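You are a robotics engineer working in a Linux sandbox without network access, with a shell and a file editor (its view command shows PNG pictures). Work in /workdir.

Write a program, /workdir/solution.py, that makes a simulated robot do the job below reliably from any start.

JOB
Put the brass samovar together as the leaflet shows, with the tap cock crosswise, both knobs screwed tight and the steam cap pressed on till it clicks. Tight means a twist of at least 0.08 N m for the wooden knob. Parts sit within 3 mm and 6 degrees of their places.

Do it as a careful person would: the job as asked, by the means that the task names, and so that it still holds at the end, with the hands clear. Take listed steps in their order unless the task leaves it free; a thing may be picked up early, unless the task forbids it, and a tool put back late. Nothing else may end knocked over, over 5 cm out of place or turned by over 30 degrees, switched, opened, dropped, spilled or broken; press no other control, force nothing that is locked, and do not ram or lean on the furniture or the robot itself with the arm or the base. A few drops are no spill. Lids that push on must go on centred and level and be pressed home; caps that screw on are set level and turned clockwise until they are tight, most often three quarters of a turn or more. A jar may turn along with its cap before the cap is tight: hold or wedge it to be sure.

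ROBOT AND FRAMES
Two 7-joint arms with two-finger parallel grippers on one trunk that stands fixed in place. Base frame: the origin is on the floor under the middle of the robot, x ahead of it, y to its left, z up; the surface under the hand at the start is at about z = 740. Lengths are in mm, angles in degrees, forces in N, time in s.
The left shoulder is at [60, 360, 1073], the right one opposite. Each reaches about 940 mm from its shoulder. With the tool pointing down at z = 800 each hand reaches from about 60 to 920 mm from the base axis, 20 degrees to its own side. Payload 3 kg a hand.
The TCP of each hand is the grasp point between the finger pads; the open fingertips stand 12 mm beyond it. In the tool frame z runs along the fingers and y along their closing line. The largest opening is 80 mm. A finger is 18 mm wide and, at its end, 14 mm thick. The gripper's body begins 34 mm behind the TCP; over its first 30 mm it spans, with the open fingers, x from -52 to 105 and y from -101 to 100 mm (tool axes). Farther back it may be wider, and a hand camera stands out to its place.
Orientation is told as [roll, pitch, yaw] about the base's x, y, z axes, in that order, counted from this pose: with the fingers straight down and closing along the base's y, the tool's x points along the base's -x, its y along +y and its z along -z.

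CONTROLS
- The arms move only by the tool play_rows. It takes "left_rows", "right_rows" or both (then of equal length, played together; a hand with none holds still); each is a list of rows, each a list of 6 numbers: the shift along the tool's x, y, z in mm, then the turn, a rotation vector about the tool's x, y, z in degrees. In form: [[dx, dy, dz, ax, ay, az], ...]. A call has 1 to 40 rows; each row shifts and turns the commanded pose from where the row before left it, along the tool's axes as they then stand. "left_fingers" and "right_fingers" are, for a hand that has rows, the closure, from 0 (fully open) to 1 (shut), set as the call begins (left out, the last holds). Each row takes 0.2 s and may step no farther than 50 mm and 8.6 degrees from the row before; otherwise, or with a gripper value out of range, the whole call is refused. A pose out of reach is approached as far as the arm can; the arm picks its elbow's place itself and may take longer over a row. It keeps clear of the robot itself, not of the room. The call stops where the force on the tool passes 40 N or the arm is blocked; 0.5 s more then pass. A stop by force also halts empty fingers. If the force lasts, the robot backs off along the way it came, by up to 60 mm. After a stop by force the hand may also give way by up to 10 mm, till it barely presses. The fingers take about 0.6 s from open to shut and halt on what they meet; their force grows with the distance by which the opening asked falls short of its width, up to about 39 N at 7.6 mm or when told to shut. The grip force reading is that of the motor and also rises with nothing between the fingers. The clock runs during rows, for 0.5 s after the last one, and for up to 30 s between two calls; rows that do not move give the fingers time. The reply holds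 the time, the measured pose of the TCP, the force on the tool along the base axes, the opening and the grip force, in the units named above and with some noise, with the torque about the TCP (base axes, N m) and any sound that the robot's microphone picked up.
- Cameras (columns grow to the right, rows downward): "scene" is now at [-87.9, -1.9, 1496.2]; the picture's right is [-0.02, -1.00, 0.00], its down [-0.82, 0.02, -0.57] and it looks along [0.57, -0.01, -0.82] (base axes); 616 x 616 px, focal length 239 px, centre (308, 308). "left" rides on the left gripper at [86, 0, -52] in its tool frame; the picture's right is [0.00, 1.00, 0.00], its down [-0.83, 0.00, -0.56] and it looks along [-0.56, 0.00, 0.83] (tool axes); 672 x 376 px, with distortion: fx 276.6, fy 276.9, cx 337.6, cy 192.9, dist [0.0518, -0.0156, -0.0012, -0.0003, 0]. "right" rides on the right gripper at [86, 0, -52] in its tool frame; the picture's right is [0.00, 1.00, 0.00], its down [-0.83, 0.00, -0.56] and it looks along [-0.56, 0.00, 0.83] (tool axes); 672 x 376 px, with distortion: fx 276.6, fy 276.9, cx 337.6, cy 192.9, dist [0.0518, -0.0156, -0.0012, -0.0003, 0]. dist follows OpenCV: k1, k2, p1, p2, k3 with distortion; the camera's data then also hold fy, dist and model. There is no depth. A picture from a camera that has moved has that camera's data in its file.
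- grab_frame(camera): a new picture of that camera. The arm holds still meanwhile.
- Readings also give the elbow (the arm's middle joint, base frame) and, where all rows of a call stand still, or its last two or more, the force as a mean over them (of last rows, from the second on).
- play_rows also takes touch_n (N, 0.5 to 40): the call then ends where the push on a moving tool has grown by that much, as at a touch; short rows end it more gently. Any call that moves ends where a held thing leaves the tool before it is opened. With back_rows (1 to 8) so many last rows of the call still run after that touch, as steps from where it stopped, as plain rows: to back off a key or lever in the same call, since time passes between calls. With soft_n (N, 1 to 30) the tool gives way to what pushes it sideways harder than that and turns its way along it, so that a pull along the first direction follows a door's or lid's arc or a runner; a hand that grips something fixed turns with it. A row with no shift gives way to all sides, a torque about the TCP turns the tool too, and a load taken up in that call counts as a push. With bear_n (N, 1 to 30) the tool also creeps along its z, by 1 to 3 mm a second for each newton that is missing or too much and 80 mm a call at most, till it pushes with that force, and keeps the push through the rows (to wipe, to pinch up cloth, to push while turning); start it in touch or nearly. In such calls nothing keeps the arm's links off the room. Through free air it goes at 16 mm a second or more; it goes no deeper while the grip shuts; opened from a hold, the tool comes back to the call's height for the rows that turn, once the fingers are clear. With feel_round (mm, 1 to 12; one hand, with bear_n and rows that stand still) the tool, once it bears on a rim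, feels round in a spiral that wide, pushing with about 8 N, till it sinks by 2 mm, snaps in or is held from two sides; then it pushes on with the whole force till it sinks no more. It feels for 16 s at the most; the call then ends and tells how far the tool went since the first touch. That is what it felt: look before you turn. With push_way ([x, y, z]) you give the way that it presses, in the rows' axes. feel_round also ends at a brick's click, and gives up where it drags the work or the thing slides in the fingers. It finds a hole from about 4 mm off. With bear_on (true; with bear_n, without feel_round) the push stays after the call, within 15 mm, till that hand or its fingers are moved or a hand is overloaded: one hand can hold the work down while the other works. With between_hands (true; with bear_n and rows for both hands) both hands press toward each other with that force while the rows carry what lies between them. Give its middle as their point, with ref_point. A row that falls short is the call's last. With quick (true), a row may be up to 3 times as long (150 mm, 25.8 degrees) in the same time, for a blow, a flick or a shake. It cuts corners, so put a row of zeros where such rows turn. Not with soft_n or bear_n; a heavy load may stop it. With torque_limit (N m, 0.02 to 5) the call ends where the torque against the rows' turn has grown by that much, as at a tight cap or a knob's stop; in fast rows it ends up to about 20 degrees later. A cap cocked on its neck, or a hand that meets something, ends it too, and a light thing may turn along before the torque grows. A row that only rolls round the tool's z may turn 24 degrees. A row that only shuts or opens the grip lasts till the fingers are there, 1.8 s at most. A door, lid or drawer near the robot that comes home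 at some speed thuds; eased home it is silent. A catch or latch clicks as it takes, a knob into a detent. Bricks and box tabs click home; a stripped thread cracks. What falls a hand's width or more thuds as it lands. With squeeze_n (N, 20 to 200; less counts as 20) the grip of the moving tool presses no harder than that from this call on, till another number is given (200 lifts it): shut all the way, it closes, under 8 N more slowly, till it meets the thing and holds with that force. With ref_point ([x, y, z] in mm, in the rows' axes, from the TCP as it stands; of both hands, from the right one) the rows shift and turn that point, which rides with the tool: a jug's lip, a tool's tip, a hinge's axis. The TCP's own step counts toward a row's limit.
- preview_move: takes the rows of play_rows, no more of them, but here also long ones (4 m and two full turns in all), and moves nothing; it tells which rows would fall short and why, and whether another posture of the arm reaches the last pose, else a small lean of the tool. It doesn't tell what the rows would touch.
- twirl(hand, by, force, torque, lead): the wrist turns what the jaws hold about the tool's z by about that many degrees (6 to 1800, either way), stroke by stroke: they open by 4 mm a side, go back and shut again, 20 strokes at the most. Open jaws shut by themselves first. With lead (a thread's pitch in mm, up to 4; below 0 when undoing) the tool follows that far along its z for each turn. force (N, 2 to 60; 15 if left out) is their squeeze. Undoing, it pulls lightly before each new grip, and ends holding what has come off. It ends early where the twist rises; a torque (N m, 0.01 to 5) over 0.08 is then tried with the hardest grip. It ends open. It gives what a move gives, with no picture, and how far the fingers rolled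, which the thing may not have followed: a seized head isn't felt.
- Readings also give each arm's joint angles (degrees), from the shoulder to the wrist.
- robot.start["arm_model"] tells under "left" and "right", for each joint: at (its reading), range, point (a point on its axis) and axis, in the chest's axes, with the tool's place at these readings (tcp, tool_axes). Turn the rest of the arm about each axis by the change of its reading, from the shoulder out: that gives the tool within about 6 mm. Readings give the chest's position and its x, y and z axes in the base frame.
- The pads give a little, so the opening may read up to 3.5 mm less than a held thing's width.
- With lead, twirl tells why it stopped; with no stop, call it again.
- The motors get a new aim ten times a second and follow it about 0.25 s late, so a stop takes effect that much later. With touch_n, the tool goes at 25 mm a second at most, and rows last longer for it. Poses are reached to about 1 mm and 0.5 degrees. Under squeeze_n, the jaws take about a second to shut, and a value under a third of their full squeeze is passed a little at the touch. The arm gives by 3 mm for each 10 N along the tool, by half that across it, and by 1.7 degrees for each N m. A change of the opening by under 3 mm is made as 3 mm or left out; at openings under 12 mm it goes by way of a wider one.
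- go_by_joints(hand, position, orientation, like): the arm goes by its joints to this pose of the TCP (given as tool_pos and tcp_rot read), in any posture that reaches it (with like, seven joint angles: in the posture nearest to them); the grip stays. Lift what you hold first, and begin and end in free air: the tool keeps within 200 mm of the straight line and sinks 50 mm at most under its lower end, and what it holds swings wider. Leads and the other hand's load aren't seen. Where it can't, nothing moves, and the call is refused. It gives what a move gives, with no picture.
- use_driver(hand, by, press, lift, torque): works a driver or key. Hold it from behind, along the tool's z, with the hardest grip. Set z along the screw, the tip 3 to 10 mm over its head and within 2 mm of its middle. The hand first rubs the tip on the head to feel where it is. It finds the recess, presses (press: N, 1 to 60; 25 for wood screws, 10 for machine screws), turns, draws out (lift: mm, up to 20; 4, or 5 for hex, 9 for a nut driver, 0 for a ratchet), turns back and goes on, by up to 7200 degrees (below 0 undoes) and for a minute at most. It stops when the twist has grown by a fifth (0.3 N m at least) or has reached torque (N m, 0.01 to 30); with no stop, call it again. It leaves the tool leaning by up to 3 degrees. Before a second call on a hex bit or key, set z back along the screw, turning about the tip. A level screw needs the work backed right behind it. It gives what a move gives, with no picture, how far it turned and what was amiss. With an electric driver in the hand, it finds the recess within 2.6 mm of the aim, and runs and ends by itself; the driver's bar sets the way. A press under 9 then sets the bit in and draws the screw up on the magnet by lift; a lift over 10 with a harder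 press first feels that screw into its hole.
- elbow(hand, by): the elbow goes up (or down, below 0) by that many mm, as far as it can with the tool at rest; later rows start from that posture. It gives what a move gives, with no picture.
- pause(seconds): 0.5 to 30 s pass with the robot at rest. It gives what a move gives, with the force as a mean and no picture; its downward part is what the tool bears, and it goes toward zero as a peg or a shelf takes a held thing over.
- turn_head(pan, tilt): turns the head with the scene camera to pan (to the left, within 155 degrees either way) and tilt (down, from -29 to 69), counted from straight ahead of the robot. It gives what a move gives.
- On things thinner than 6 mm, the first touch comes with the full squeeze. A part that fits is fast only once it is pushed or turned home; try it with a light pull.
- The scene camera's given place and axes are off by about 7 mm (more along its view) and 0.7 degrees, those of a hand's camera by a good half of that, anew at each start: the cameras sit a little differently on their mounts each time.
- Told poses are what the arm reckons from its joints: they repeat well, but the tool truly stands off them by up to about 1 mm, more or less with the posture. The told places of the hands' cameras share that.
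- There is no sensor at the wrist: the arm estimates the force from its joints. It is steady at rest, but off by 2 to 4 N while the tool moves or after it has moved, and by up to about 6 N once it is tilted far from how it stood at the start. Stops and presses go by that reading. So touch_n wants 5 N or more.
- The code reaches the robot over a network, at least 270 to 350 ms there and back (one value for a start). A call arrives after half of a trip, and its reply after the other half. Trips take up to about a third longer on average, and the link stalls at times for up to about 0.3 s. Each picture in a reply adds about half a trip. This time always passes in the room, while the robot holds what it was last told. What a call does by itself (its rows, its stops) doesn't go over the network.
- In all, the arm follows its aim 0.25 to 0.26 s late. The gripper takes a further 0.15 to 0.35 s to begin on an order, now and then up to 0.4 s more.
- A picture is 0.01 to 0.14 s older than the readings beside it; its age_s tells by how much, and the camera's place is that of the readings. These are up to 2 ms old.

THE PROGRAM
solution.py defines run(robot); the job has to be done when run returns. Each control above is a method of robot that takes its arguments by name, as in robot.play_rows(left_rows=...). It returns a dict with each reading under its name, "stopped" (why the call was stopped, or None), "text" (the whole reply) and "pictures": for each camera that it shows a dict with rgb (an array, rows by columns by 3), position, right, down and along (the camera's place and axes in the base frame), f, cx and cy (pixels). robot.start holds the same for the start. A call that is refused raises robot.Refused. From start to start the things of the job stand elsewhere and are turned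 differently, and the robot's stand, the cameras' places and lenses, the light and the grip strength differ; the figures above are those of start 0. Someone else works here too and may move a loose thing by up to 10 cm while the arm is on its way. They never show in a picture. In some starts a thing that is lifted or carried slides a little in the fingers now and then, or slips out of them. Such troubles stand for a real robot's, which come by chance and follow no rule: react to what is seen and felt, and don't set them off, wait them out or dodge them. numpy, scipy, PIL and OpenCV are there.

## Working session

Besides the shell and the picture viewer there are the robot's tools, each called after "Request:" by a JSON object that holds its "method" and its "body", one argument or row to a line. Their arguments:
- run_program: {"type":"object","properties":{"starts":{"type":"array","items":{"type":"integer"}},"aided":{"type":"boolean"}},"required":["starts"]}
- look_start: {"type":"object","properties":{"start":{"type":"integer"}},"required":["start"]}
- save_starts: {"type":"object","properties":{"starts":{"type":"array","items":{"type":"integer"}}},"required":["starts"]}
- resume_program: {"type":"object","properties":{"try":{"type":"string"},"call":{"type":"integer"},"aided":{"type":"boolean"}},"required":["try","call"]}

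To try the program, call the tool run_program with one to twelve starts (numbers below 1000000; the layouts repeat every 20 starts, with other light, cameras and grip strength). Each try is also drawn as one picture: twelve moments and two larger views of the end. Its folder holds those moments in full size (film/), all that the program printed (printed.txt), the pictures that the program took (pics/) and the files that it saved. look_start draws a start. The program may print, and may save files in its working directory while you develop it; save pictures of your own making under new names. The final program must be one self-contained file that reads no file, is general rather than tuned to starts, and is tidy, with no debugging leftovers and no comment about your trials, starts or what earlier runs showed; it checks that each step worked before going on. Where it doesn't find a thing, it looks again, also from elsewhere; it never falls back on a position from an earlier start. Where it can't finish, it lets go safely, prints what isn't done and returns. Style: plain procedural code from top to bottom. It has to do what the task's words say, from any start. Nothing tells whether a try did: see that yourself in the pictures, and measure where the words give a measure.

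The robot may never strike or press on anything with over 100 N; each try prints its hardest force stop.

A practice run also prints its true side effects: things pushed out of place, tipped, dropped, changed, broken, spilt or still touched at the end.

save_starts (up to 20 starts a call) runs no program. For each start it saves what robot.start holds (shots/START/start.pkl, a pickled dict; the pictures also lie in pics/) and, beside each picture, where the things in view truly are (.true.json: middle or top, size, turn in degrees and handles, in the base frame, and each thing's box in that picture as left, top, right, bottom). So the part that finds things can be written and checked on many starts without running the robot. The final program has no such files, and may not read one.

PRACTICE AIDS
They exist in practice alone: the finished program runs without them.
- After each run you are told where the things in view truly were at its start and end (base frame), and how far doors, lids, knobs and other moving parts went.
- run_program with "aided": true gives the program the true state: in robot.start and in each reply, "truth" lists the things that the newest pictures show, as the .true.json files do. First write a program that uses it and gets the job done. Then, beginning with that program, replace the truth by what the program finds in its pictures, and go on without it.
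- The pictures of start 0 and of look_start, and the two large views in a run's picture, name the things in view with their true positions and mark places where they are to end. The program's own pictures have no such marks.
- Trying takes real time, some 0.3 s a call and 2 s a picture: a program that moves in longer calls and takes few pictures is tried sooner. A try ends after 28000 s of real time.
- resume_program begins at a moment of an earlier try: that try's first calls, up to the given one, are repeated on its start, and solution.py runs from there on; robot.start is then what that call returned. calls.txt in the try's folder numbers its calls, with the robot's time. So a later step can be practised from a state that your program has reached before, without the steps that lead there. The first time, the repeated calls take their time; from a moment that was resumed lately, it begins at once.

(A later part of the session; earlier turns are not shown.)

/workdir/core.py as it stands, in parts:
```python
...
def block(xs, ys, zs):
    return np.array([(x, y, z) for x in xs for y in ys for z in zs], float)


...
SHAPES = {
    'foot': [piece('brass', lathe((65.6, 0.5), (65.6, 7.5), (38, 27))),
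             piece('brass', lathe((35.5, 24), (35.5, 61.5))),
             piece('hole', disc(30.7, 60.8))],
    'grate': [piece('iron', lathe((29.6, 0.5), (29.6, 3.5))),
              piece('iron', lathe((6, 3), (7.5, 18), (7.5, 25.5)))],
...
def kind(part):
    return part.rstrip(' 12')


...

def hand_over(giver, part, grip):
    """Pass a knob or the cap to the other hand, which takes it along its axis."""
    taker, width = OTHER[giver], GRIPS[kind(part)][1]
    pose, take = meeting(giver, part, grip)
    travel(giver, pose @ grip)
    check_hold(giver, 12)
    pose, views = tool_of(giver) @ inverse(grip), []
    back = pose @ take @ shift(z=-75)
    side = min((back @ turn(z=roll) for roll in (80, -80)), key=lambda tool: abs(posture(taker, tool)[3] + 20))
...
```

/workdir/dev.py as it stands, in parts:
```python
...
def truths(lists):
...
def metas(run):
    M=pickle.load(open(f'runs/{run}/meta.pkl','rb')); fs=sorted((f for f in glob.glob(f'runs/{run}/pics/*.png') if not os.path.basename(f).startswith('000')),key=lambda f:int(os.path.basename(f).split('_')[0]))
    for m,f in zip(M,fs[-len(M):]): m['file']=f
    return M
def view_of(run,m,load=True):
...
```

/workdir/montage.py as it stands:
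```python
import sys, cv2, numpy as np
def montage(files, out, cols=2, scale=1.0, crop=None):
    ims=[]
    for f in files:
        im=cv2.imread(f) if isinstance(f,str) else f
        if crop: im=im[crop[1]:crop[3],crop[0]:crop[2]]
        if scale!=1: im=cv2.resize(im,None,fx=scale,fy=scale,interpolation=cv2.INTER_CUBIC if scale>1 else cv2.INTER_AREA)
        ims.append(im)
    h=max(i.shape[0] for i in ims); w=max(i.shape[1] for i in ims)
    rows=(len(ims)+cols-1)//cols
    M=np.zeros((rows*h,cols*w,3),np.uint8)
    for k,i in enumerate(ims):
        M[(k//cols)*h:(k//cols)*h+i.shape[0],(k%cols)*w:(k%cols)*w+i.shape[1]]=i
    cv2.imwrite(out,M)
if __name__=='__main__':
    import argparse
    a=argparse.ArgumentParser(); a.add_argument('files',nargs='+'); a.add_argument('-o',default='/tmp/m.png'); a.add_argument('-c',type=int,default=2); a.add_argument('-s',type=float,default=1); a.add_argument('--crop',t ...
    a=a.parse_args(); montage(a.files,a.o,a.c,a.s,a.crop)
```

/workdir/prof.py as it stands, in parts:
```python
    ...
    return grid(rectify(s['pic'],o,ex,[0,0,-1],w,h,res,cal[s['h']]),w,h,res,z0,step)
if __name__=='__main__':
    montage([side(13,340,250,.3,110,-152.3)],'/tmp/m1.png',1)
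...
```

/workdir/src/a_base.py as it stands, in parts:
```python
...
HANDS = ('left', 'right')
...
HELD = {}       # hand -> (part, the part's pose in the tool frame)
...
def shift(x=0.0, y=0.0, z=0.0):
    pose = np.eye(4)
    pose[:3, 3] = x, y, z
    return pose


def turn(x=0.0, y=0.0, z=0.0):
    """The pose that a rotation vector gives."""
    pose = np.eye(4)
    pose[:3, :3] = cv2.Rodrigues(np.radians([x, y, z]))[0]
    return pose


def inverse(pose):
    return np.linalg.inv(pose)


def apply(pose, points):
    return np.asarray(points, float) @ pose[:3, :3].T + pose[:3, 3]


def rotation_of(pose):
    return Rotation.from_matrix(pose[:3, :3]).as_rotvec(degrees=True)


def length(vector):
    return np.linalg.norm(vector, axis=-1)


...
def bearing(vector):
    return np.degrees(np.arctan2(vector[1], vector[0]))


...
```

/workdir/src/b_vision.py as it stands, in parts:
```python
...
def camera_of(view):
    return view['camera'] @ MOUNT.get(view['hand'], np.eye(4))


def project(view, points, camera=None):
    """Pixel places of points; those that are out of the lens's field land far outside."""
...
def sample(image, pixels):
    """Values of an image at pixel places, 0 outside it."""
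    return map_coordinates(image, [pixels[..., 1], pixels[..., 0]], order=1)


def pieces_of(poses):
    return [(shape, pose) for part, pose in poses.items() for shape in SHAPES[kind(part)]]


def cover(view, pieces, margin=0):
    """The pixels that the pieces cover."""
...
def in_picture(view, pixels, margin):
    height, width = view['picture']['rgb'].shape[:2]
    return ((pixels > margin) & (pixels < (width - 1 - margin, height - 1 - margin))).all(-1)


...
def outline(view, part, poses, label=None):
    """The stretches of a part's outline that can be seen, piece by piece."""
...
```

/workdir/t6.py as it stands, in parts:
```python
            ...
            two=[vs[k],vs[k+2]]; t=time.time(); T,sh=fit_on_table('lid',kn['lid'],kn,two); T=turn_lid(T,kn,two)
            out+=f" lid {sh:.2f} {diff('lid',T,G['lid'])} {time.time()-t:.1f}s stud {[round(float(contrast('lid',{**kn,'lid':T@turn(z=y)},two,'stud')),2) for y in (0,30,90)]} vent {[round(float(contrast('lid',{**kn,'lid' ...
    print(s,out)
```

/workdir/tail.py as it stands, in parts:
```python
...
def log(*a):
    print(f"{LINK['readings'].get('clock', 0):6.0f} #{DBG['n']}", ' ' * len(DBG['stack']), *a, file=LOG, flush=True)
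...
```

View /tmp/m.png

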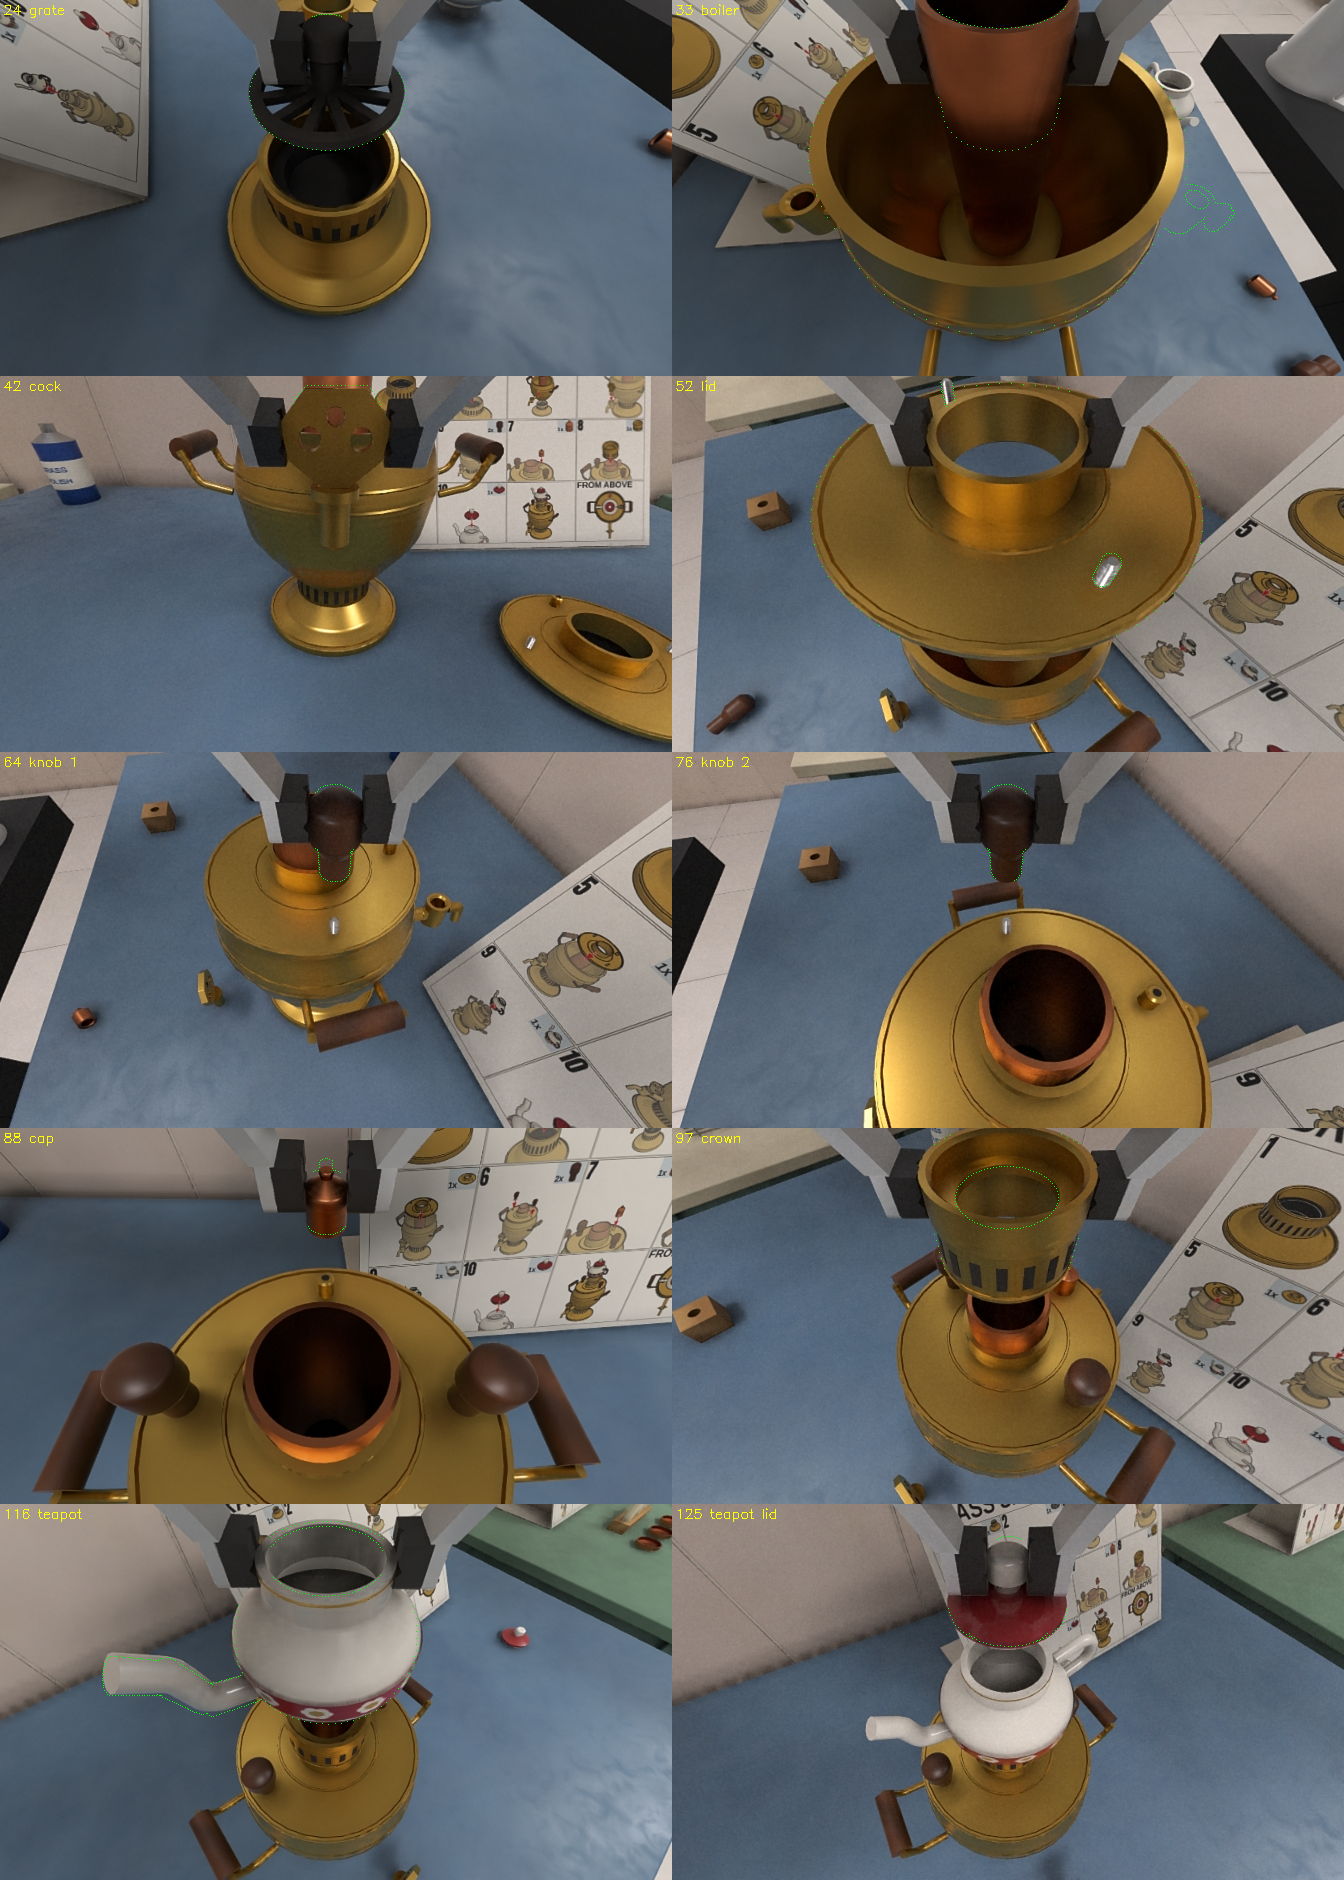

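```bash
cd /workdir && cat > t8.py <<'E'
from dev import *
from scipy.optimize import minimize

def edge_field(view, blur):
    """Edge strength and direction, whichever side is the darker, as the two parts of the doubled angle."""
    image = cv2.GaussianBlur(np.log(view['picture']['rgb'].astype(np.float32) + 20), (0, 0), 0.9)
    down, right = np.gradient(image, axis=(0, 1))
    field = np.dstack([(right ** 2 - down ** 2).sum(2), 2 * (right * down).sum(2)])
    field /= (length(field)[..., None] + 0.0004) ** 0.75
    return cv2.GaussianBlur(field, (0, 0), blur) if blur else field

def learn_hold(view, part, hold):
    picture, pose = view['picture'], view['tool'] @ hold
    field = edge_field(view, 0)
    sharp = cv2.Canny(cv2.GaussianBlur(picture['rgb'], (0, 0), 0.9), 20, 45) > 0
    sharp &= (cover(view, pieces_of({part: pose}), 2) > 0) & (cover(view, view['fingers'], 2) == 0)
    pixels = np.argwhere(sharp)[:, ::-1].astype(float)
    pixels = pixels[in_picture(view, pixels, 3)]
    pixels = pixels[::len(pixels) // 500 + 1]
    lens = np.array([[picture['f'], 0, picture['cx']], [0, picture['fy'], picture['cy']], [0, 0, 1]])
    rays = np.c_[cv2.undistortPoints(pixels[:, None], lens, np.array(picture['dist']))[:, 0], np.ones(len(pixels))]
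    camera = inverse(pose) @ camera_of(view)
    rays, eye = rays @ camera[:3, :3].T, camera[:3, 3]
    depths = np.full(len(rays), np.inf)
    for shape in SHAPES[kind(part)]:
        height, slope = shape['faces'] @ np.append(eye, 1) - 1.2, rays @ shape['faces'][:, :3].T
        crossing = -height / (slope + 1e-9)
        enter, leave = np.where(slope < 0, crossing, 0).max(1), np.where(slope > 0, crossing, np.inf).min(1)
        depths = np.where(enter < leave, np.minimum(depths, enter), depths)
    hit = np.isfinite(depths)
    points = apply(hold, eye + depths[hit, None] * rays[hit])
    marks = np.stack([sample(field[..., k], pixels[hit]) for k in (0, 1)], -1)
    return points, marks

def sense(view, points, marks):
    camera = inverse(view['tool']) @ camera_of(view)
    lever = length(points[:, ::2]).max()
    ways = marks / length(marks)[:, None]
    def change(v): return shift(v[0], 0, v[1]) @ turn(y=np.degrees(v[2] / lever))
    def scores(trials, field):
        pixels = project(view, np.array([apply(change(v), points) for v in trials]), camera)
        return sum(sample(field[..., k], pixels) * ways[:, k] for k in (0, 1)).mean(1) / length(marks).mean()
    fine = edge_field(view, 0)
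    trials = block([0], np.arange(-2, 25, 1.0), np.arange(-int(lever / 4), lever / 4, 1.0))
    s = scores(trials, edge_field(view, 1.5)); best = trials[s.argmax()]
    for step in (0.6, 0.3, 0.12):
        trials = best + block(*[np.arange(-2, 3) * step] * 3)
        s = scores(trials, fine) - 0.02 * trials[:, 0] ** 2; best = trials[s.argmax()]
    return change(best), s.max(), scores([np.zeros(3)], fine)[0]

if __name__=='__main__':
  for run in sys.argv[1:]:
    M=metas(run); ref={}
    for i,m in enumerate(M):
        h=m['h']
        if h not in m['HELD']: continue
        v=view_of(run,m,False); p,hold=HELD[h]; tag=m['tag'].split('/')[-1].split(':')[0]
        if tag in('pick','hand_over'): ref[h]=learn_hold(v,p,hold); continue
        t=time.time(); c,s,s0=sense(v,*ref[h])
        tip=(c@hold)[:3,3]-hold[:3,3]
        print(run[4:],i,p,tag,len(ref[h][0]),f's {s:.2f} s0 {s0:.2f} x {c[0,3]:.1f} z {c[2,3]:.1f} r {rotation_of(c)[1]:.1f} tip {tip[0]:.1f} {tip[2]:.1f}',f'{time.time()-t:.1f}s')
E
python3 t8.py 015_start24 015_start105 015_start107
```

```text
start24 60 grate hover 416 s 0.53 s0 0.49 x -0.4 z 0.6 r -5.0 tip -2.2 0.5 0.1s
start24 69 boiler hover 490 s 0.81 s0 0.81 x 0.0 z 0.0 r -0.1 tip -0.3 -0.0 0.2s
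start24 78 cock hover 376 s 0.42 s0 0.41 x -0.1 z 0.3 r -0.2 tip -0.2 0.4 0.1s
start24 79 cock insert_cock 376 s 0.33 s0 0.33 x -0.2 z 0.2 r 0.7 tip 0.3 -0.1 0.1s
start24 88 lid hover 491 s 0.86 s0 0.84 x -0.1 z -0.1 r -0.0 tip -0.1 -0.1 0.1s
start24 98 knob 1 find_seat 294 s 0.55 s0 0.43 x 0.0 z -0.7 r -0.8 tip -0.4 -0.7 0.1s
start24 99 knob 1 find_seat 294 s 0.60 s0 0.58 x -0.3 z 0.0 r 0.0 tip -0.3 -0.0 0.1s
start24 100 knob 1 hover 294 s 0.49 s0 0.48 x -0.2 z 0.2 r -0.8 tip -0.6 0.2 0.1s
start105 24 grate hover 356 s 0.89 s0 0.88 x -0.2 z 0.2 r -0.2 tip -0.2 0.2 0.1s
start105 33 boiler hover 497 s 0.58 s0 0.45 x 0.0 z -1.6 r 0.5 tip 1.4 -1.6 0.1s
start105 42 cock hover 401 s 0.24 s0 0.20 x 0.2 z -1.1 r -8.5 tip -6.2 1.3 0.1s
start105 43 cock insert_cock 401 s 0.26 s0 0.25 x -0.4 z 0.2 r -3.7 tip -3.1 1.3 0.1s
start105 52 lid hover 478 s 0.76 s0 0.66 x 0.3 z 0.0 r 0.1 tip 0.3 -0.0 0.1s
start105 62 knob 1 find_seat 320 s 0.46 s0 0.41 x -0.2 z 0.0 r -1.2 tip -0.8 -0.0 0.1s
start105 63 knob 1 find_seat 320 s 0.39 s0 0.33 x 0.2 z 0.4 r 0.3 tip 0.3 0.4 0.1s
start105 64 knob 1 hover 320 s 0.38 s0 0.34 x -0.1 z -0.3 r -1.0 tip -0.7 -0.3 0.1s
start105 74 knob 2 find_seat 315 s 0.57 s0 0.51 x 0.0 z -0.3 r 0.0 tip 0.0 -0.3 0.1s
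start105 75 knob 2 find_seat 315 s 0.52 s0 0.47 x 0.0 z -0.4 r 0.0 tip 0.0 -0.4 0.1s
start105 76 knob 2 hover 315 s 0.50 s0 0.37 x 0.0 z -0.7 r -0.3 tip -0.2 -0.7 0.1s
start105 86 cap find_seat 323 s 0.41 s0 0.27 x 0.1 z -0.5 r -0.1 tip 0.0 -0.5 0.0s
start105 87 cap find_seat 323 s 0.22 s0 0.22 x -0.1 z 0.2 r 1.1 tip 0.3 0.2 0.0s
start105 88 cap hover 323 s 0.28 s0 0.28 x -0.2 z 0.1 r 0.5 tip -0.1 0.1 0.0s
start105 97 crown hover 491 s 0.76 s0 0.68 x 0.5 z -0.1 r 0.0 tip 0.5 -0.1 0.1s
start105 116 teapot hover 469 s 0.92 s0 0.76 x -0.1 z -0.3 r -0.1 tip -0.2 -0.3 0.1s
start105 125 teapot lid hover 361 s 0.80 s0 0.74 x 0.1 z 0.3 r -0.3 tip -0.0 0.3 0.1s
start105 140 teapot lid hover 393 s 0.78 s0 0.77 x -0.3 z 0.3 r 0.1 tip -0.2 0.3 0.1s
start105 155 teapot lid hover 391 s 0.76 s0 0.67 x -0.4 z 0.0 r 2.8 tip 0.8 -0.0 0.1s
start107 56 grate hover 415 s 0.65 s0 0.63 x -0.4 z 0.4 r 0.3 tip -0.3 0.4 0.1s
start107 65 boiler hover 478 s 0.85 s0 0.67 x -0.4 z -0.5 r 0.1 tip -0.3 -0.5 0.2s
start107 74 cock hover 424 s 0.37 s0 0.34 x -0.3 z 0.0 r 0.5 tip 0.0 -0.2 0.1s
start107 75 cock insert_cock 424 s 0.25 s0 0.23 x 0.1 z -0.1 r -5.4 tip -3.9 1.5 0.1s
start107 84 lid hover 497 s 0.68 s0 0.56 x 1.2 z -0.6 r 0.1 tip 1.2 -0.6 0.1s
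start107 94 knob 1 find_seat 262 s 0.71 s0 0.68 x -0.1 z 0.2 r 0.1 tip -0.0 0.2 0.1s
start107 95 knob 1 find_seat 262 s 0.23 s0 0.21 x -0.1 z 0.9 r -1.1 tip -0.7 0.9 0.1s
start107 96 knob 1 hover 262 s 0.63 s0 0.57 x -0.2 z -0.2 r -0.3 tip -0.4 -0.2 0.1s
start107 106 knob 2 find_seat 198 s 0.44 s0 0.41 x 0.5 z -0.5 r -0.7 tip 0.1 -0.5 0.0s
start107 107 knob 2 find_seat 198 s 0.26 s0 0.16 x -0.1 z 1.9 r 4.0 tip 2.1 1.8 0.1s
start107 108 knob 2 hover 198 s 0.43 s0 0.26 x 0.1 z 0.1 r 9.9 tip 5.4 -0.3 0.0s
```

```bash
cd /workdir && cat > t9.py <<'E'
from t8 import *
ims=[]
for a in sys.argv[1:]:
    run,idx=a.split(':'); idx=int(idx); M=metas(run); h=M[idx]['h']
    j=max(i for i in range(idx) if M[i]['h']==h and h in M[i]['HELD'] and M[i]['tag'].split('/')[-1].split(':')[0] in('pick','hand_over'))
    v0=view_of(run,M[j],False); p,hold=HELD[h]; P,mk=learn_hold(v0,p,hold)
    v=view_of(run,M[idx],False); c,s,s0=sense(v,P,mk)
    for vv,ch,dots in((v0,np.eye(4),0),(v0,np.eye(4),1),(v,np.eye(4),0),(v,c,1)):
        im=cv2.resize(np.ascontiguousarray((255*(vv['picture']['rgb'][:,:,::-1]/255)**0.7).astype(np.uint8)),None,fx=2,fy=2,interpolation=cv2.INTER_CUBIC)
        if dots:
            for q in (project(vv,apply(vv['tool']@ch,P))+.5)*2-.5: cv2.circle(im,tuple(int(round(x)) for x in q),0,(0,255,0),-1)
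        ims.append(cv2.rotate(im[376:,672-170:672+170],cv2.ROTATE_180))
montage(ims,'/tmp/m.png',4)
E
python3 t9.py 015_start105:42 015_start107:108 015_start24:60 015_start105:88
```

```text
(no output)
```

View /tmp/m.png

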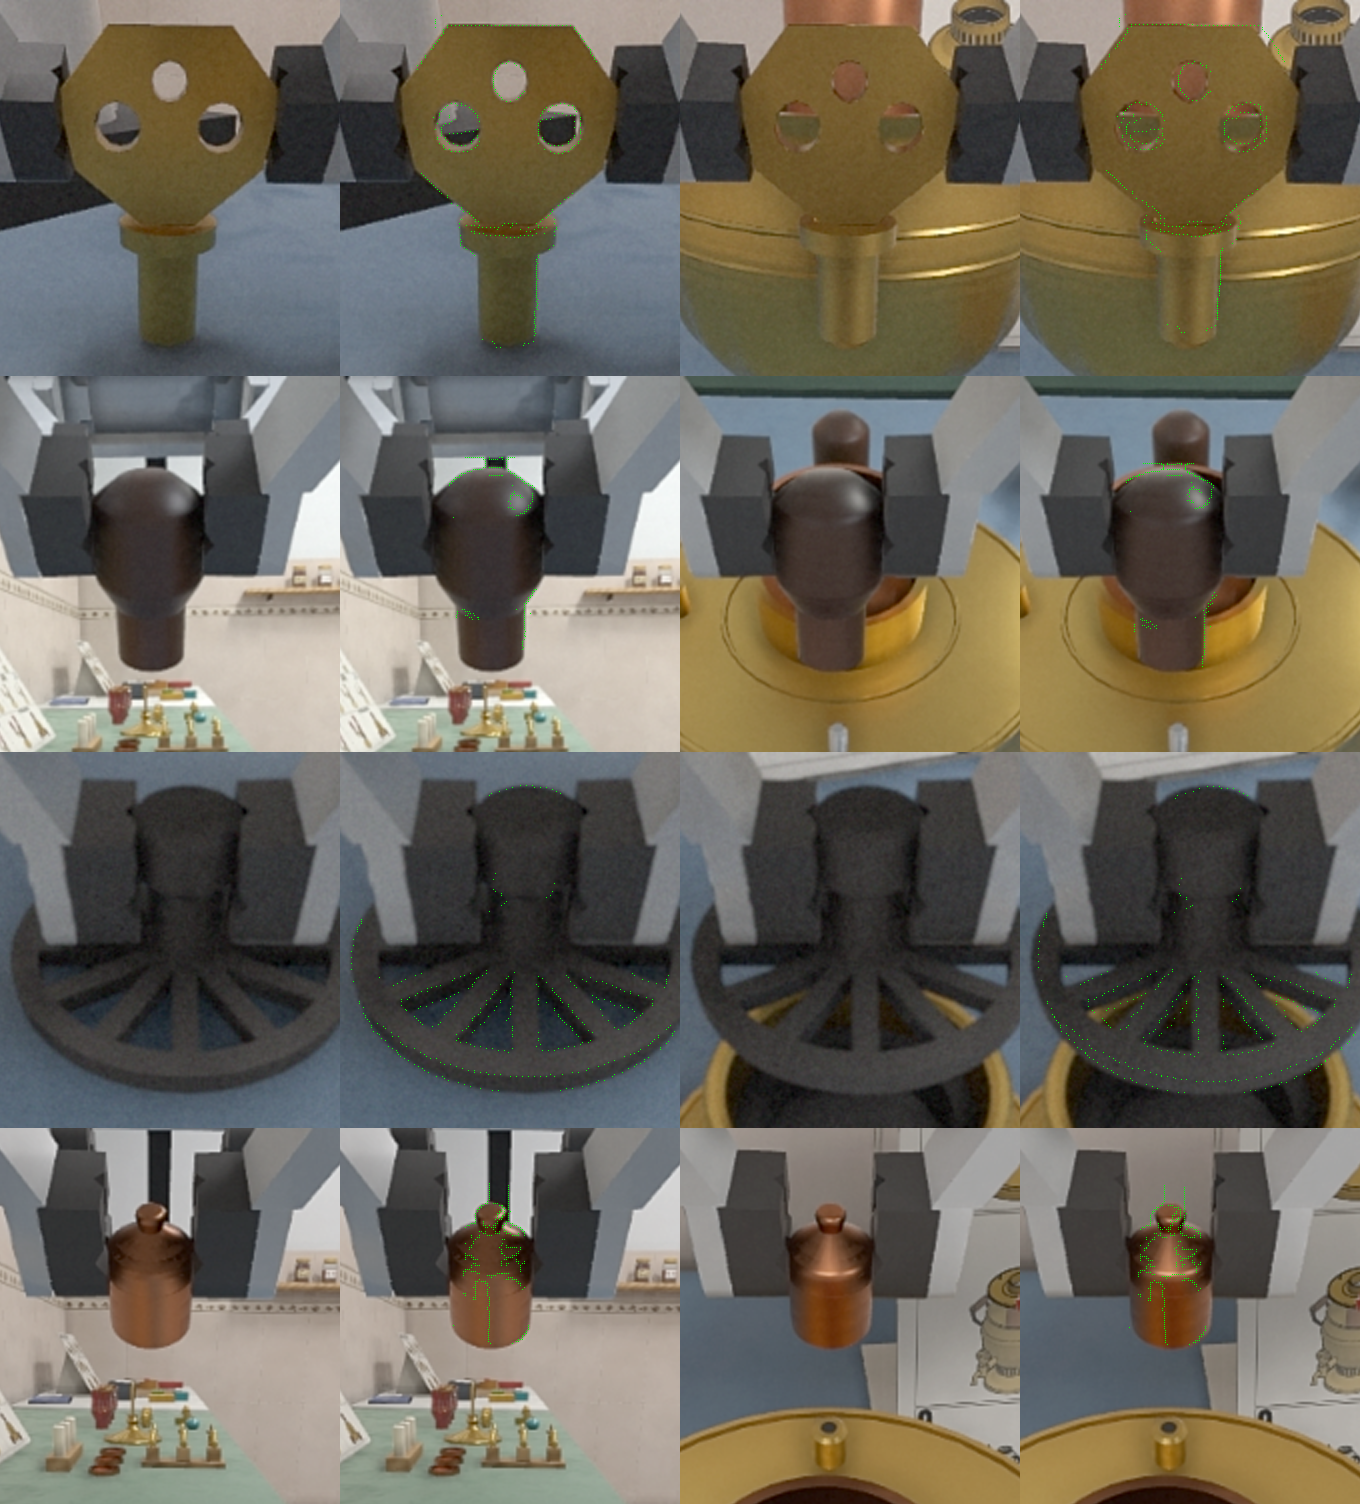

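```bash
cd /workdir && cat > t8.py <<'E'
from dev import *

def edge_field(view):
    """Sharp edges, whichever side is the darker, as the two parts of their doubled angle."""
    image = cv2.GaussianBlur(np.log(view['picture']['rgb'].astype(np.float32) + 30), (0, 0), 1.0)
    down, right = np.gradient(image, axis=(0, 1))
    field = np.dstack([(right ** 2 - down ** 2).sum(2), 2 * (right * down).sum(2)])
    return field / (cv2.dilate(length(field), np.ones((5, 5)))[..., None] + 0.0006)

def silhouette(view, part, hold):
    stretches = outline(view, part, {part: view['tool'] @ hold})
    points = apply(hold, np.vstack([s[1] for s in stretches])); n = np.vstack([s[3] for s in stretches])
    return points, np.c_[n[:, 0] ** 2 - n[:, 1] ** 2, 2 * n[:, 0] * n[:, 1]]

def sense(view, points, ways, wide=True):
    camera = inverse(view['tool']) @ camera_of(view)
    lever = length(points[:, ::2]).max()
    def change(v): return shift(*v[:3]) @ turn(y=np.degrees(v[3] / lever))
    def scores(trials, field):
        pixels = project(view, np.array([apply(change(v), points) for v in trials]), camera)
        return sum(sample(field[..., k], pixels) * ways[:, k] for k in (0, 1)).clip(0).mean(1)
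    fine = edge_field(view)
    out=[]
    trials = np.array([(0,0,z,r) for z in np.arange(-3, 25, 1.0) for r in np.arange(-int(lever / 4), lever / 4, 1.0)])
    s = scores(trials, cv2.GaussianBlur(fine,(0,0),1.5))
    for best in (np.zeros(4),trials[s.argmax()]):
        for step in (0.8, 0.5, 0.25, 0.12):
            trials = best + step*(np.indices((3,3,5,5)).reshape(4,-1).T-(1,1,2,2))
            s = scores(trials, fine) - 0.03 * trials[:, 0] ** 2; best = trials[s.argmax()]
        out.append((change(best), s.max()))
    return out

if __name__=='__main__':
  for run in sys.argv[1:]:
    M=metas(run); ref={}
    for i,m in enumerate(M):
        h=m['h']
        if h not in m['HELD']: continue
        v=view_of(run,m,False); p,hold=HELD[h]; tag=m['tag'].split('/')[-1].split(':')[0]
        if tag=='pick' and abs(hold[2,2])<.5: continue
        P,W=silhouette(v,p,hold); o=sense(v,P,W); txt=''
        for c,s in o:
            tip=(c@hold)[:3,3]-hold[:3,3]
            txt+=f'| s {s:.2f} y {c[1,3]:.1f} z {c[2,3]:.1f} r {rotation_of(c)[1]:.1f} tip {tip[0]:.1f} '
            if o[1][1]-o[0][1]<0.015: break
        print(run[9:],i,p,tag[:5],len(P),txt)
E
python3 t8.py 015_start24 015_start105 015_start107
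```

```text
24 17 crown pick 127 | s 0.61 y -0.1 z -0.6 r 2.2 tip 0.6 
24 53 foot pick 91 | s 0.77 y 0.1 z -0.8 r -1.0 tip 0.0 
24 59 grate pick 69 | s 0.81 y -0.1 z 0.2 r -0.5 tip 0.6 
24 60 grate hover 69 | s 0.76 y 0.7 z 0.8 r -1.8 tip -0.2 
24 68 boiler pick 209 | s 0.48 y -0.1 z 0.4 r -0.3 tip -0.6 
24 69 boiler hover 206 | s 0.50 y 0.2 z 0.6 r -0.3 tip -0.7 
24 77 cock pick 92 | s 0.74 y -0.1 z 0.9 r -1.6 tip -1.1 
24 78 cock hover 93 | s 0.37 y -0.1 z 1.2 r -3.3 tip -2.2 
24 79 cock inser 92 | s 0.33 y 0.1 z 1.1 r 3.3 tip 2.4 | s 0.37 y 0.0 z 1.1 r 14.6 tip 9.9 
24 87 lid pick 115 | s 0.59 y -0.2 z 0.1 r -0.7 tip -0.4 
24 88 lid hover 115 | s 0.70 y -0.6 z 0.2 r -0.6 tip -0.3 
24 97 knob 1 hand_ 66 | s 0.67 y 0.1 z 1.6 r -0.5 tip 0.0 
24 98 knob 1 find_ 63 | s 0.63 y 0.6 z 1.0 r -2.0 tip -0.6 
24 99 knob 1 find_ 65 | s 0.72 y -0.4 z 1.5 r -0.5 tip -0.1 
24 100 knob 1 hover 65 | s 0.61 y 0.2 z 1.9 r -0.1 tip -0.1 
105 23 grate pick 69 | s 0.83 y 0.6 z 0.2 r -1.0 tip -0.6 
105 24 grate hover 69 | s 0.77 y 0.4 z 0.6 r -1.7 tip -1.0 
105 32 boiler pick 222 | s 0.30 y -0.4 z 0.8 r 0.0 tip 0.0 
105 33 boiler hover 222 | s 0.29 y 0.6 z 0.2 r 0.0 tip -0.4 
105 41 cock pick 109 | s 0.74 y -0.4 z 0.8 r 3.3 tip 3.0 
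105 42 cock hover 109 | s 0.41 y 0.2 z 0.7 r 2.1 tip 1.9 
105 43 cock inser 109 | s 0.37 y -0.1 z 0.7 r 4.2 tip 3.3 
105 51 lid pick 133 | s 0.60 y 0.1 z 0.0 r -0.6 tip -0.3 
105 52 lid hover 133 | s 0.59 y -0.2 z 0.3 r -0.6 tip -0.1 
105 61 knob 1 hand_ 58 | s 0.64 y -0.1 z 1.6 r -0.2 tip -0.2 
105 62 knob 1 find_ 57 | s 0.59 y -0.1 z 1.4 r -1.7 tip -0.7 
105 63 knob 1 find_ 58 | s 0.66 y 0.9 z 1.6 r 0.8 tip 0.5 
105 64 knob 1 hover 58 | s 0.47 y 0.1 z 1.4 r -1.4 tip -0.8 
105 73 knob 2 hand_ 59 | s 0.62 y 0.1 z 1.6 r -0.5 tip -0.5 
105 74 knob 2 find_ 58 | s 0.74 y -0.2 z 1.4 r -0.2 tip -0.6 
105 75 knob 2 find_ 58 | s 0.63 y 0.6 z 1.1 r -0.9 tip -0.4 
105 76 knob 2 hover 58 | s 0.68 y -0.1 z 1.2 r -2.0 tip -1.0 
105 85 cap hand_ 39 | s 0.57 y 0.8 z 2.9 r -3.0 tip -1.1 
105 86 cap find_ 36 | s 0.45 y 0.7 z 2.4 r -2.1 tip -0.8 | s 0.47 y 0.7 z 4.2 r -10.6 tip -3.6 
105 87 cap find_ 36 | s 0.62 y -0.2 z 2.3 r -3.1 tip -0.7 | s 0.64 y -0.2 z 2.8 r -1.6 tip -1.0 
105 88 cap hover 37 | s 0.56 y 0.0 z 2.4 r -5.2 tip -1.4 
105 96 crown pick 135 | s 0.58 y 0.1 z -0.9 r 1.7 tip 0.1 
105 97 crown hover 134 | s 0.41 y -0.2 z -1.3 r 2.5 tip 1.5 
105 115 teapot pick 294 | s 0.50 y 0.0 z -0.1 r -0.1 tip -0.8 
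105 116 teapot hover 295 | s 0.47 y -0.2 z -0.7 r -0.1 tip -0.5 
105 124 teapot lid pick 83 | s 0.73 y 0.1 z 1.6 r 0.0 tip -0.7 
105 125 teapot lid hover 83 | s 0.57 y 0.4 z 2.0 r 1.7 tip -0.1 
105 139 teapot lid pick 82 | s 0.72 y 0.1 z 1.1 r -2.8 tip -1.5 
105 140 teapot lid hover 83 | s 0.50 y 0.0 z -0.2 r -3.3 tip -1.4 
105 154 teapot lid pick 83 | s 0.74 y 0.2 z 1.5 r -2.8 tip -1.5 
105 155 teapot lid hover 82 | s 0.49 y 0.1 z -0.1 r -3.5 tip -1.4 
107 37 foot pick 101 | s 0.68 y -0.3 z 0.4 r -0.0 tip 0.6 
107 49 foot pick 101 | s 0.69 y -0.4 z -1.0 r -1.1 tip -0.3 | s 0.71 y -0.4 z 0.6 r 0.2 tip -0.1 
107 55 grate pick 70 | s 0.81 y 0.7 z 0.7 r -1.7 tip -0.7 
107 56 grate hover 70 | s 0.86 y 0.6 z 0.8 r -1.4 tip -0.8 
107 64 boiler pick 230 | s 0.50 y 0.4 z 0.1 r -0.2 tip -0.2 
107 65 boiler hover 230 | s 0.44 y 0.2 z -0.6 r -0.4 tip -0.9 
107 73 cock pick 110 | s 0.62 y 0.4 z -0.2 r -0.8 tip 0.4 | s 0.64 y 0.4 z -0.3 r 5.1 tip 4.3 
107 74 cock hover 109 | s 0.44 y -0.7 z 0.4 r -1.2 tip -1.0 
107 75 cock inser 109 | s 0.33 y -0.6 z 0.0 r 2.8 tip 2.8 
107 83 lid pick 110 | s 0.65 y 0.3 z 0.2 r -0.4 tip -0.6 
107 84 lid hover 111 | s 0.65 y -0.1 z -0.2 r -0.3 tip 0.4 
107 93 knob 1 hand_ 57 | s 0.68 y 0.4 z 1.9 r -0.1 tip 0.0 
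107 94 knob 1 find_ 57 | s 0.75 y 0.2 z 1.9 r -0.6 tip 0.1 
107 95 knob 1 find_ 57 | s 0.66 y -1.1 z 2.2 r -0.9 tip -0.1 
107 96 knob 1 hover 58 | s 0.72 y 0.4 z 1.7 r -0.9 tip -0.4 
107 105 knob 2 hand_ 58 | s 0.58 y 0.7 z 2.5 r 6.1 tip 3.7 | s 0.73 y 0.6 z 0.9 r 10.9 tip 6.0 
107 106 knob 2 find_ 57 | s 0.52 y 0.4 z 1.1 r 6.1 tip 4.5 | s 0.60 y 0.4 z 1.5 r 9.8 tip 5.0 
107 107 knob 2 find_ 58 | s 0.69 y -0.9 z 2.1 r 6.1 tip 4.2 | s 0.76 y -0.9 z 2.3 r 9.4 tip 4.8 
107 108 knob 2 hover 58 | s 0.52 y 0.4 z 1.9 r 6.1 tip 3.6 | s 0.55 y 0.4 z 1.6 r 8.4 tip 4.6 
```

```bash
cd /workdir && cat > t10.py <<'E'
from dev import *
M=metas('015_start107')
for h in HANDS:
    C=[]
    for m in M:
        if m['h']!=h: continue
        p=m['pic']; c=shift(*p['position']); c[:3,:3]=np.array([p['right'],p['down'],p['along']]).T
        C.append(inverse(m['tool'])@c)
    D=np.array([np.r_[c[:3,3],rotation_of(inverse(C[0])@c)] for c in C]); print(h,D.mean(0),D.std(0),np.ptp(D,axis=0))
print(M[95]['pic'])
ims=[]
for i in (93,94,95,96):
    im=cv2.imread(M[i]['file'])[226:376,276:396]; ims.append(cv2.rotate(cv2.resize(im,None,fx=3,fy=3,interpolation=cv2.INTER_CUBIC),cv2.ROTATE_180))
    cv2.line(ims[-1],(180,0),(180,450),(0,255,0),1)
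montage(ims,'/tmp/m.png',4)
E
python3 t10.py
```

```text
left [ 86.13   0.09 -51.62  -0.03   0.08  -0.03] [0.48 0.47 0.21 0.1  0.08 0.04] [2.52 1.83 1.16 0.38 0.31 0.2 ]
right [ 86.38   0.32 -51.75  -0.01   0.03  -0.02] [0.43 0.36 0.19 0.09 0.09 0.09] [1.66 1.65 1.1  0.35 0.43 0.68]
{'position': array([ 592. , -127.5, 1071.8]), 'right': array([-0.81,  0.58, -0.  ]), 'down': array([0.48, 0.67, 0.56]), 'along': array([ 0.33,  0.45, -0.83]), 'f': 276.6, 'cx': 337.6, 'cy': 192.9, 'fy': 276.9, 'dist': array([ 0.05, -0.02, -0.  , -0.  ,  0.  ]), 'model': 'radial', 'age_s': 0.036}
```

View /tmp/m.png

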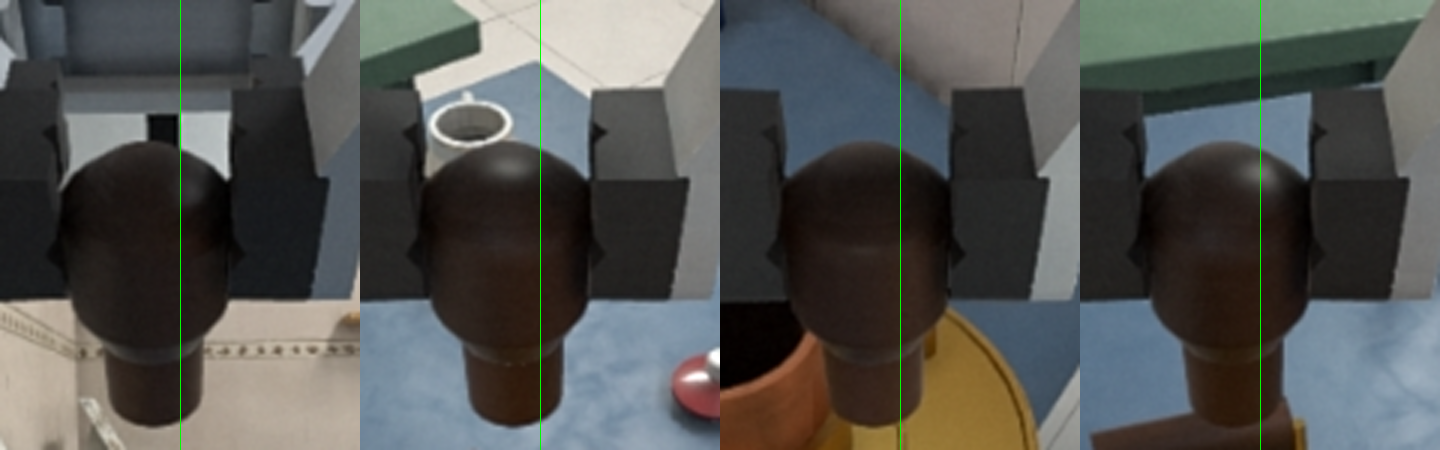

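```bash
cd /workdir && cat > t10.py <<'E'
from dev import *
for run in ('015_start107','015_start24','015_start105'):
  M=metas(run)
  for h in HANDS:
    A=[];b=[];X=[]
    for m in M:
        if m['h']!=h: continue
        p=m['pic']; A.append(np.c_[m['tool'][:3,:3],np.eye(3)]); b.append(p['position']-m['tool'][:3,3]); X.append(m['tool'])
    A=np.vstack(A); b=np.concatenate(b)
    x=np.linalg.solve(A.T@A+np.diag([0,0,0,0,0,1e-1]),A.T@b); r=(b-A@x).reshape(-1,3)
    print(run,h,x,r.std(0))
    if run.endswith('107') and h=='left':
        for T,q in list(zip(X,r))[-14:]: print(T[:3,3],round(bearing(T[:3,0])),q)
E
python3 t10.py
```

```text
015_start107 left [ 86.4    0.   -52.15   0.62  -0.07  -0.56] [0.2  0.25 0.21]
[ 459.8   76.5 1018.9] 173 [ 0.35  0.17 -0.07]
[ 460.    77.1 1019.5] 90 [-0.42 -0.15  0.15]
[458.9  23.5 970.4] 90 [ 0.13  0.12 -0.13]
[ 640.6   58.6 1019.6] 62 [-0.03  0.24  0.26]
[ 640.4   58.5 1020.6] -117 [ 0.32  0.03 -0.29]
[ 638.2   58.1 1000.7] 92 [-0.21 -0.15  0.01]
[ 428.4  129.  1076.2] 180 [ 0.08  0.46 -0.07]
[ 630.8  130.  1074.6] 180 [-0.1  -0.34 -0.06]
[ 630.4  419.7 1074.8] 180 [ 0.1  -0.12  0.08]
[ 430.5  420.4 1075. ] 180 [ 0.22 -0.13  0.03]
[ 430.9  129.6 1074.8] -180 [-0.09  0.22 -0.1 ]
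[ 630.7  130.3 1074.9] -180 [-0.3   0.17  0.04]
[ 630.   420.1 1074.7] -180 [-0.   -0.22  0.04]
[ 430.5  419.9 1074.4] -180 [0.02 0.17 0.13]
015_start107 right [ 86.37   0.02 -52.1   -0.17   0.54  -0.34] [0.2  0.22 0.18]
015_start24 left [ 86.38   0.01 -52.29   0.45   0.26  -0.62] [0.22 0.24 0.18]
015_start24 right [ 86.37  -0.01 -52.11  -0.39   0.26  -0.31] [0.23 0.19 0.26]
015_start105 left [ 86.35   0.01 -52.15   0.35  -0.38  -0.45] [0.21 0.26 0.16]
015_start105 right [ 86.36   0.   -52.08   0.2    0.4   -0.3 ] [0.23 0.24 0.18]
```

```bash
cd /workdir && cat > t10.py <<'E'
from dev import *
rows=[]
for run in ('015_start107','015_start24','015_start105','015_start100','013_start107','013_start24','013_start105','013_start100'):
  try: M=metas(run)
  except Exception as e: print(run,e); continue
  d={h:np.mean([m['pic']['position']-apply(m['tool'],(86.37,0,-52.1)) for m in M if m['h']==h],0) for h in HANDS}
  for a,b in zip(M,M[1:]):
    h=b['h']
    if h in b['HELD'] and b['tag'].split('/')[-1].startswith('pick') and a['truth'] and b['truth']:
        p,hold=b['HELD'][h]
        if kind(p) in ('knob','cap'): continue
        ta,tb=truths([a['truth']]).get(p),truths([b['truth']]).get(p)
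        if ta is None or tb is None: continue
        y=b['tool'][:3,1]; aimed=b['POSE'][p]@inverse(hold)
        camtool=b['pic']['position']-b['tool'][:3,:3]@(86.37,0,-52.1)
        rows.append(((tb-ta)[:3,3]@y, d[h]@y, (b['tool']-aimed)[:3,3]@y,(camtool-aimed[:3,3])@y))
        print(run[4:],p,np.array(rows[-1]))
R=np.array(rows); print(np.linalg.lstsq(R[:,1:3],R[:,0],rcond=None)[0], R[:,0].std(), (R[:,0]-R[:,2]).std(), (R[:,0]-R[:,3]).std(),(R[:,0]-R[:,2]-R[:,1]).std())
E
python3 t10.py | tail -32
```

```text
start107 cock [ 0.    0.59 -0.26  0.51]
start107 lid [ 0.    0.51 -0.01  0.62]
start24 crown [ 0.    0.26 -0.02  0.31]
start24 foot [0.   0.26 0.1  0.34]
start24 grate [ 0.    0.45 -0.19  0.04]
start24 boiler [0.   0.47 0.01 0.36]
start24 cock [ 0.    0.24 -0.17 -0.02]
start24 lid [0.   0.06 0.04 0.1 ]
start105 grate [0.   0.45 0.02 0.45]
start105 boiler [-0.99 -0.43  0.18 -0.25]
start105 cock [ 0.   -0.42  0.18 -0.22]
start105 lid [-0.    0.03 -0.4  -0.2 ]
start105 crown [ 0.    0.15 -0.38 -0.25]
start105 teapot [ 0.   -0.07  0.14 -0.13]
start105 teapot lid [ 0.    0.41 -0.3   0.02]
start105 teapot lid [ 0.    0.4  -0.31 -0.07]
start105 teapot lid [ 0.    0.4  -0.51 -0.01]
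start100 crown [0.   0.34 0.03 0.23]
start100 foot [ 1.    0.68 -0.04  0.6 ]
start100 grate [ 0.    0.53 -0.14  0.62]
start100 boiler [1.   0.66 0.04 0.64]
start107 foot [ 0.   -0.08  0.36  0.56]
start107 grate [ 0.5   0.56 -0.48  0.01]
start107 grate [ 0.    0.57 -0.11  0.42]
start24 crown [0.   0.36 0.26 0.71]
start24 foot [1.   0.26 0.62 1.01]
start24 grate [ 0.87  0.45 -0.    0.77]
start105 grate [ 0.    0.43 -0.55 -0.52]
start100 crown [0.   0.27 0.51 0.83]
start100 foot [ 1.    0.63 -0.11  0.59]
start100 grate [ 0.    0.46 -0.06  0.05]
[0.86 0.52] 0.46227011587736 0.5133847498147294 0.37722674995048916 0.36922720977328144
```

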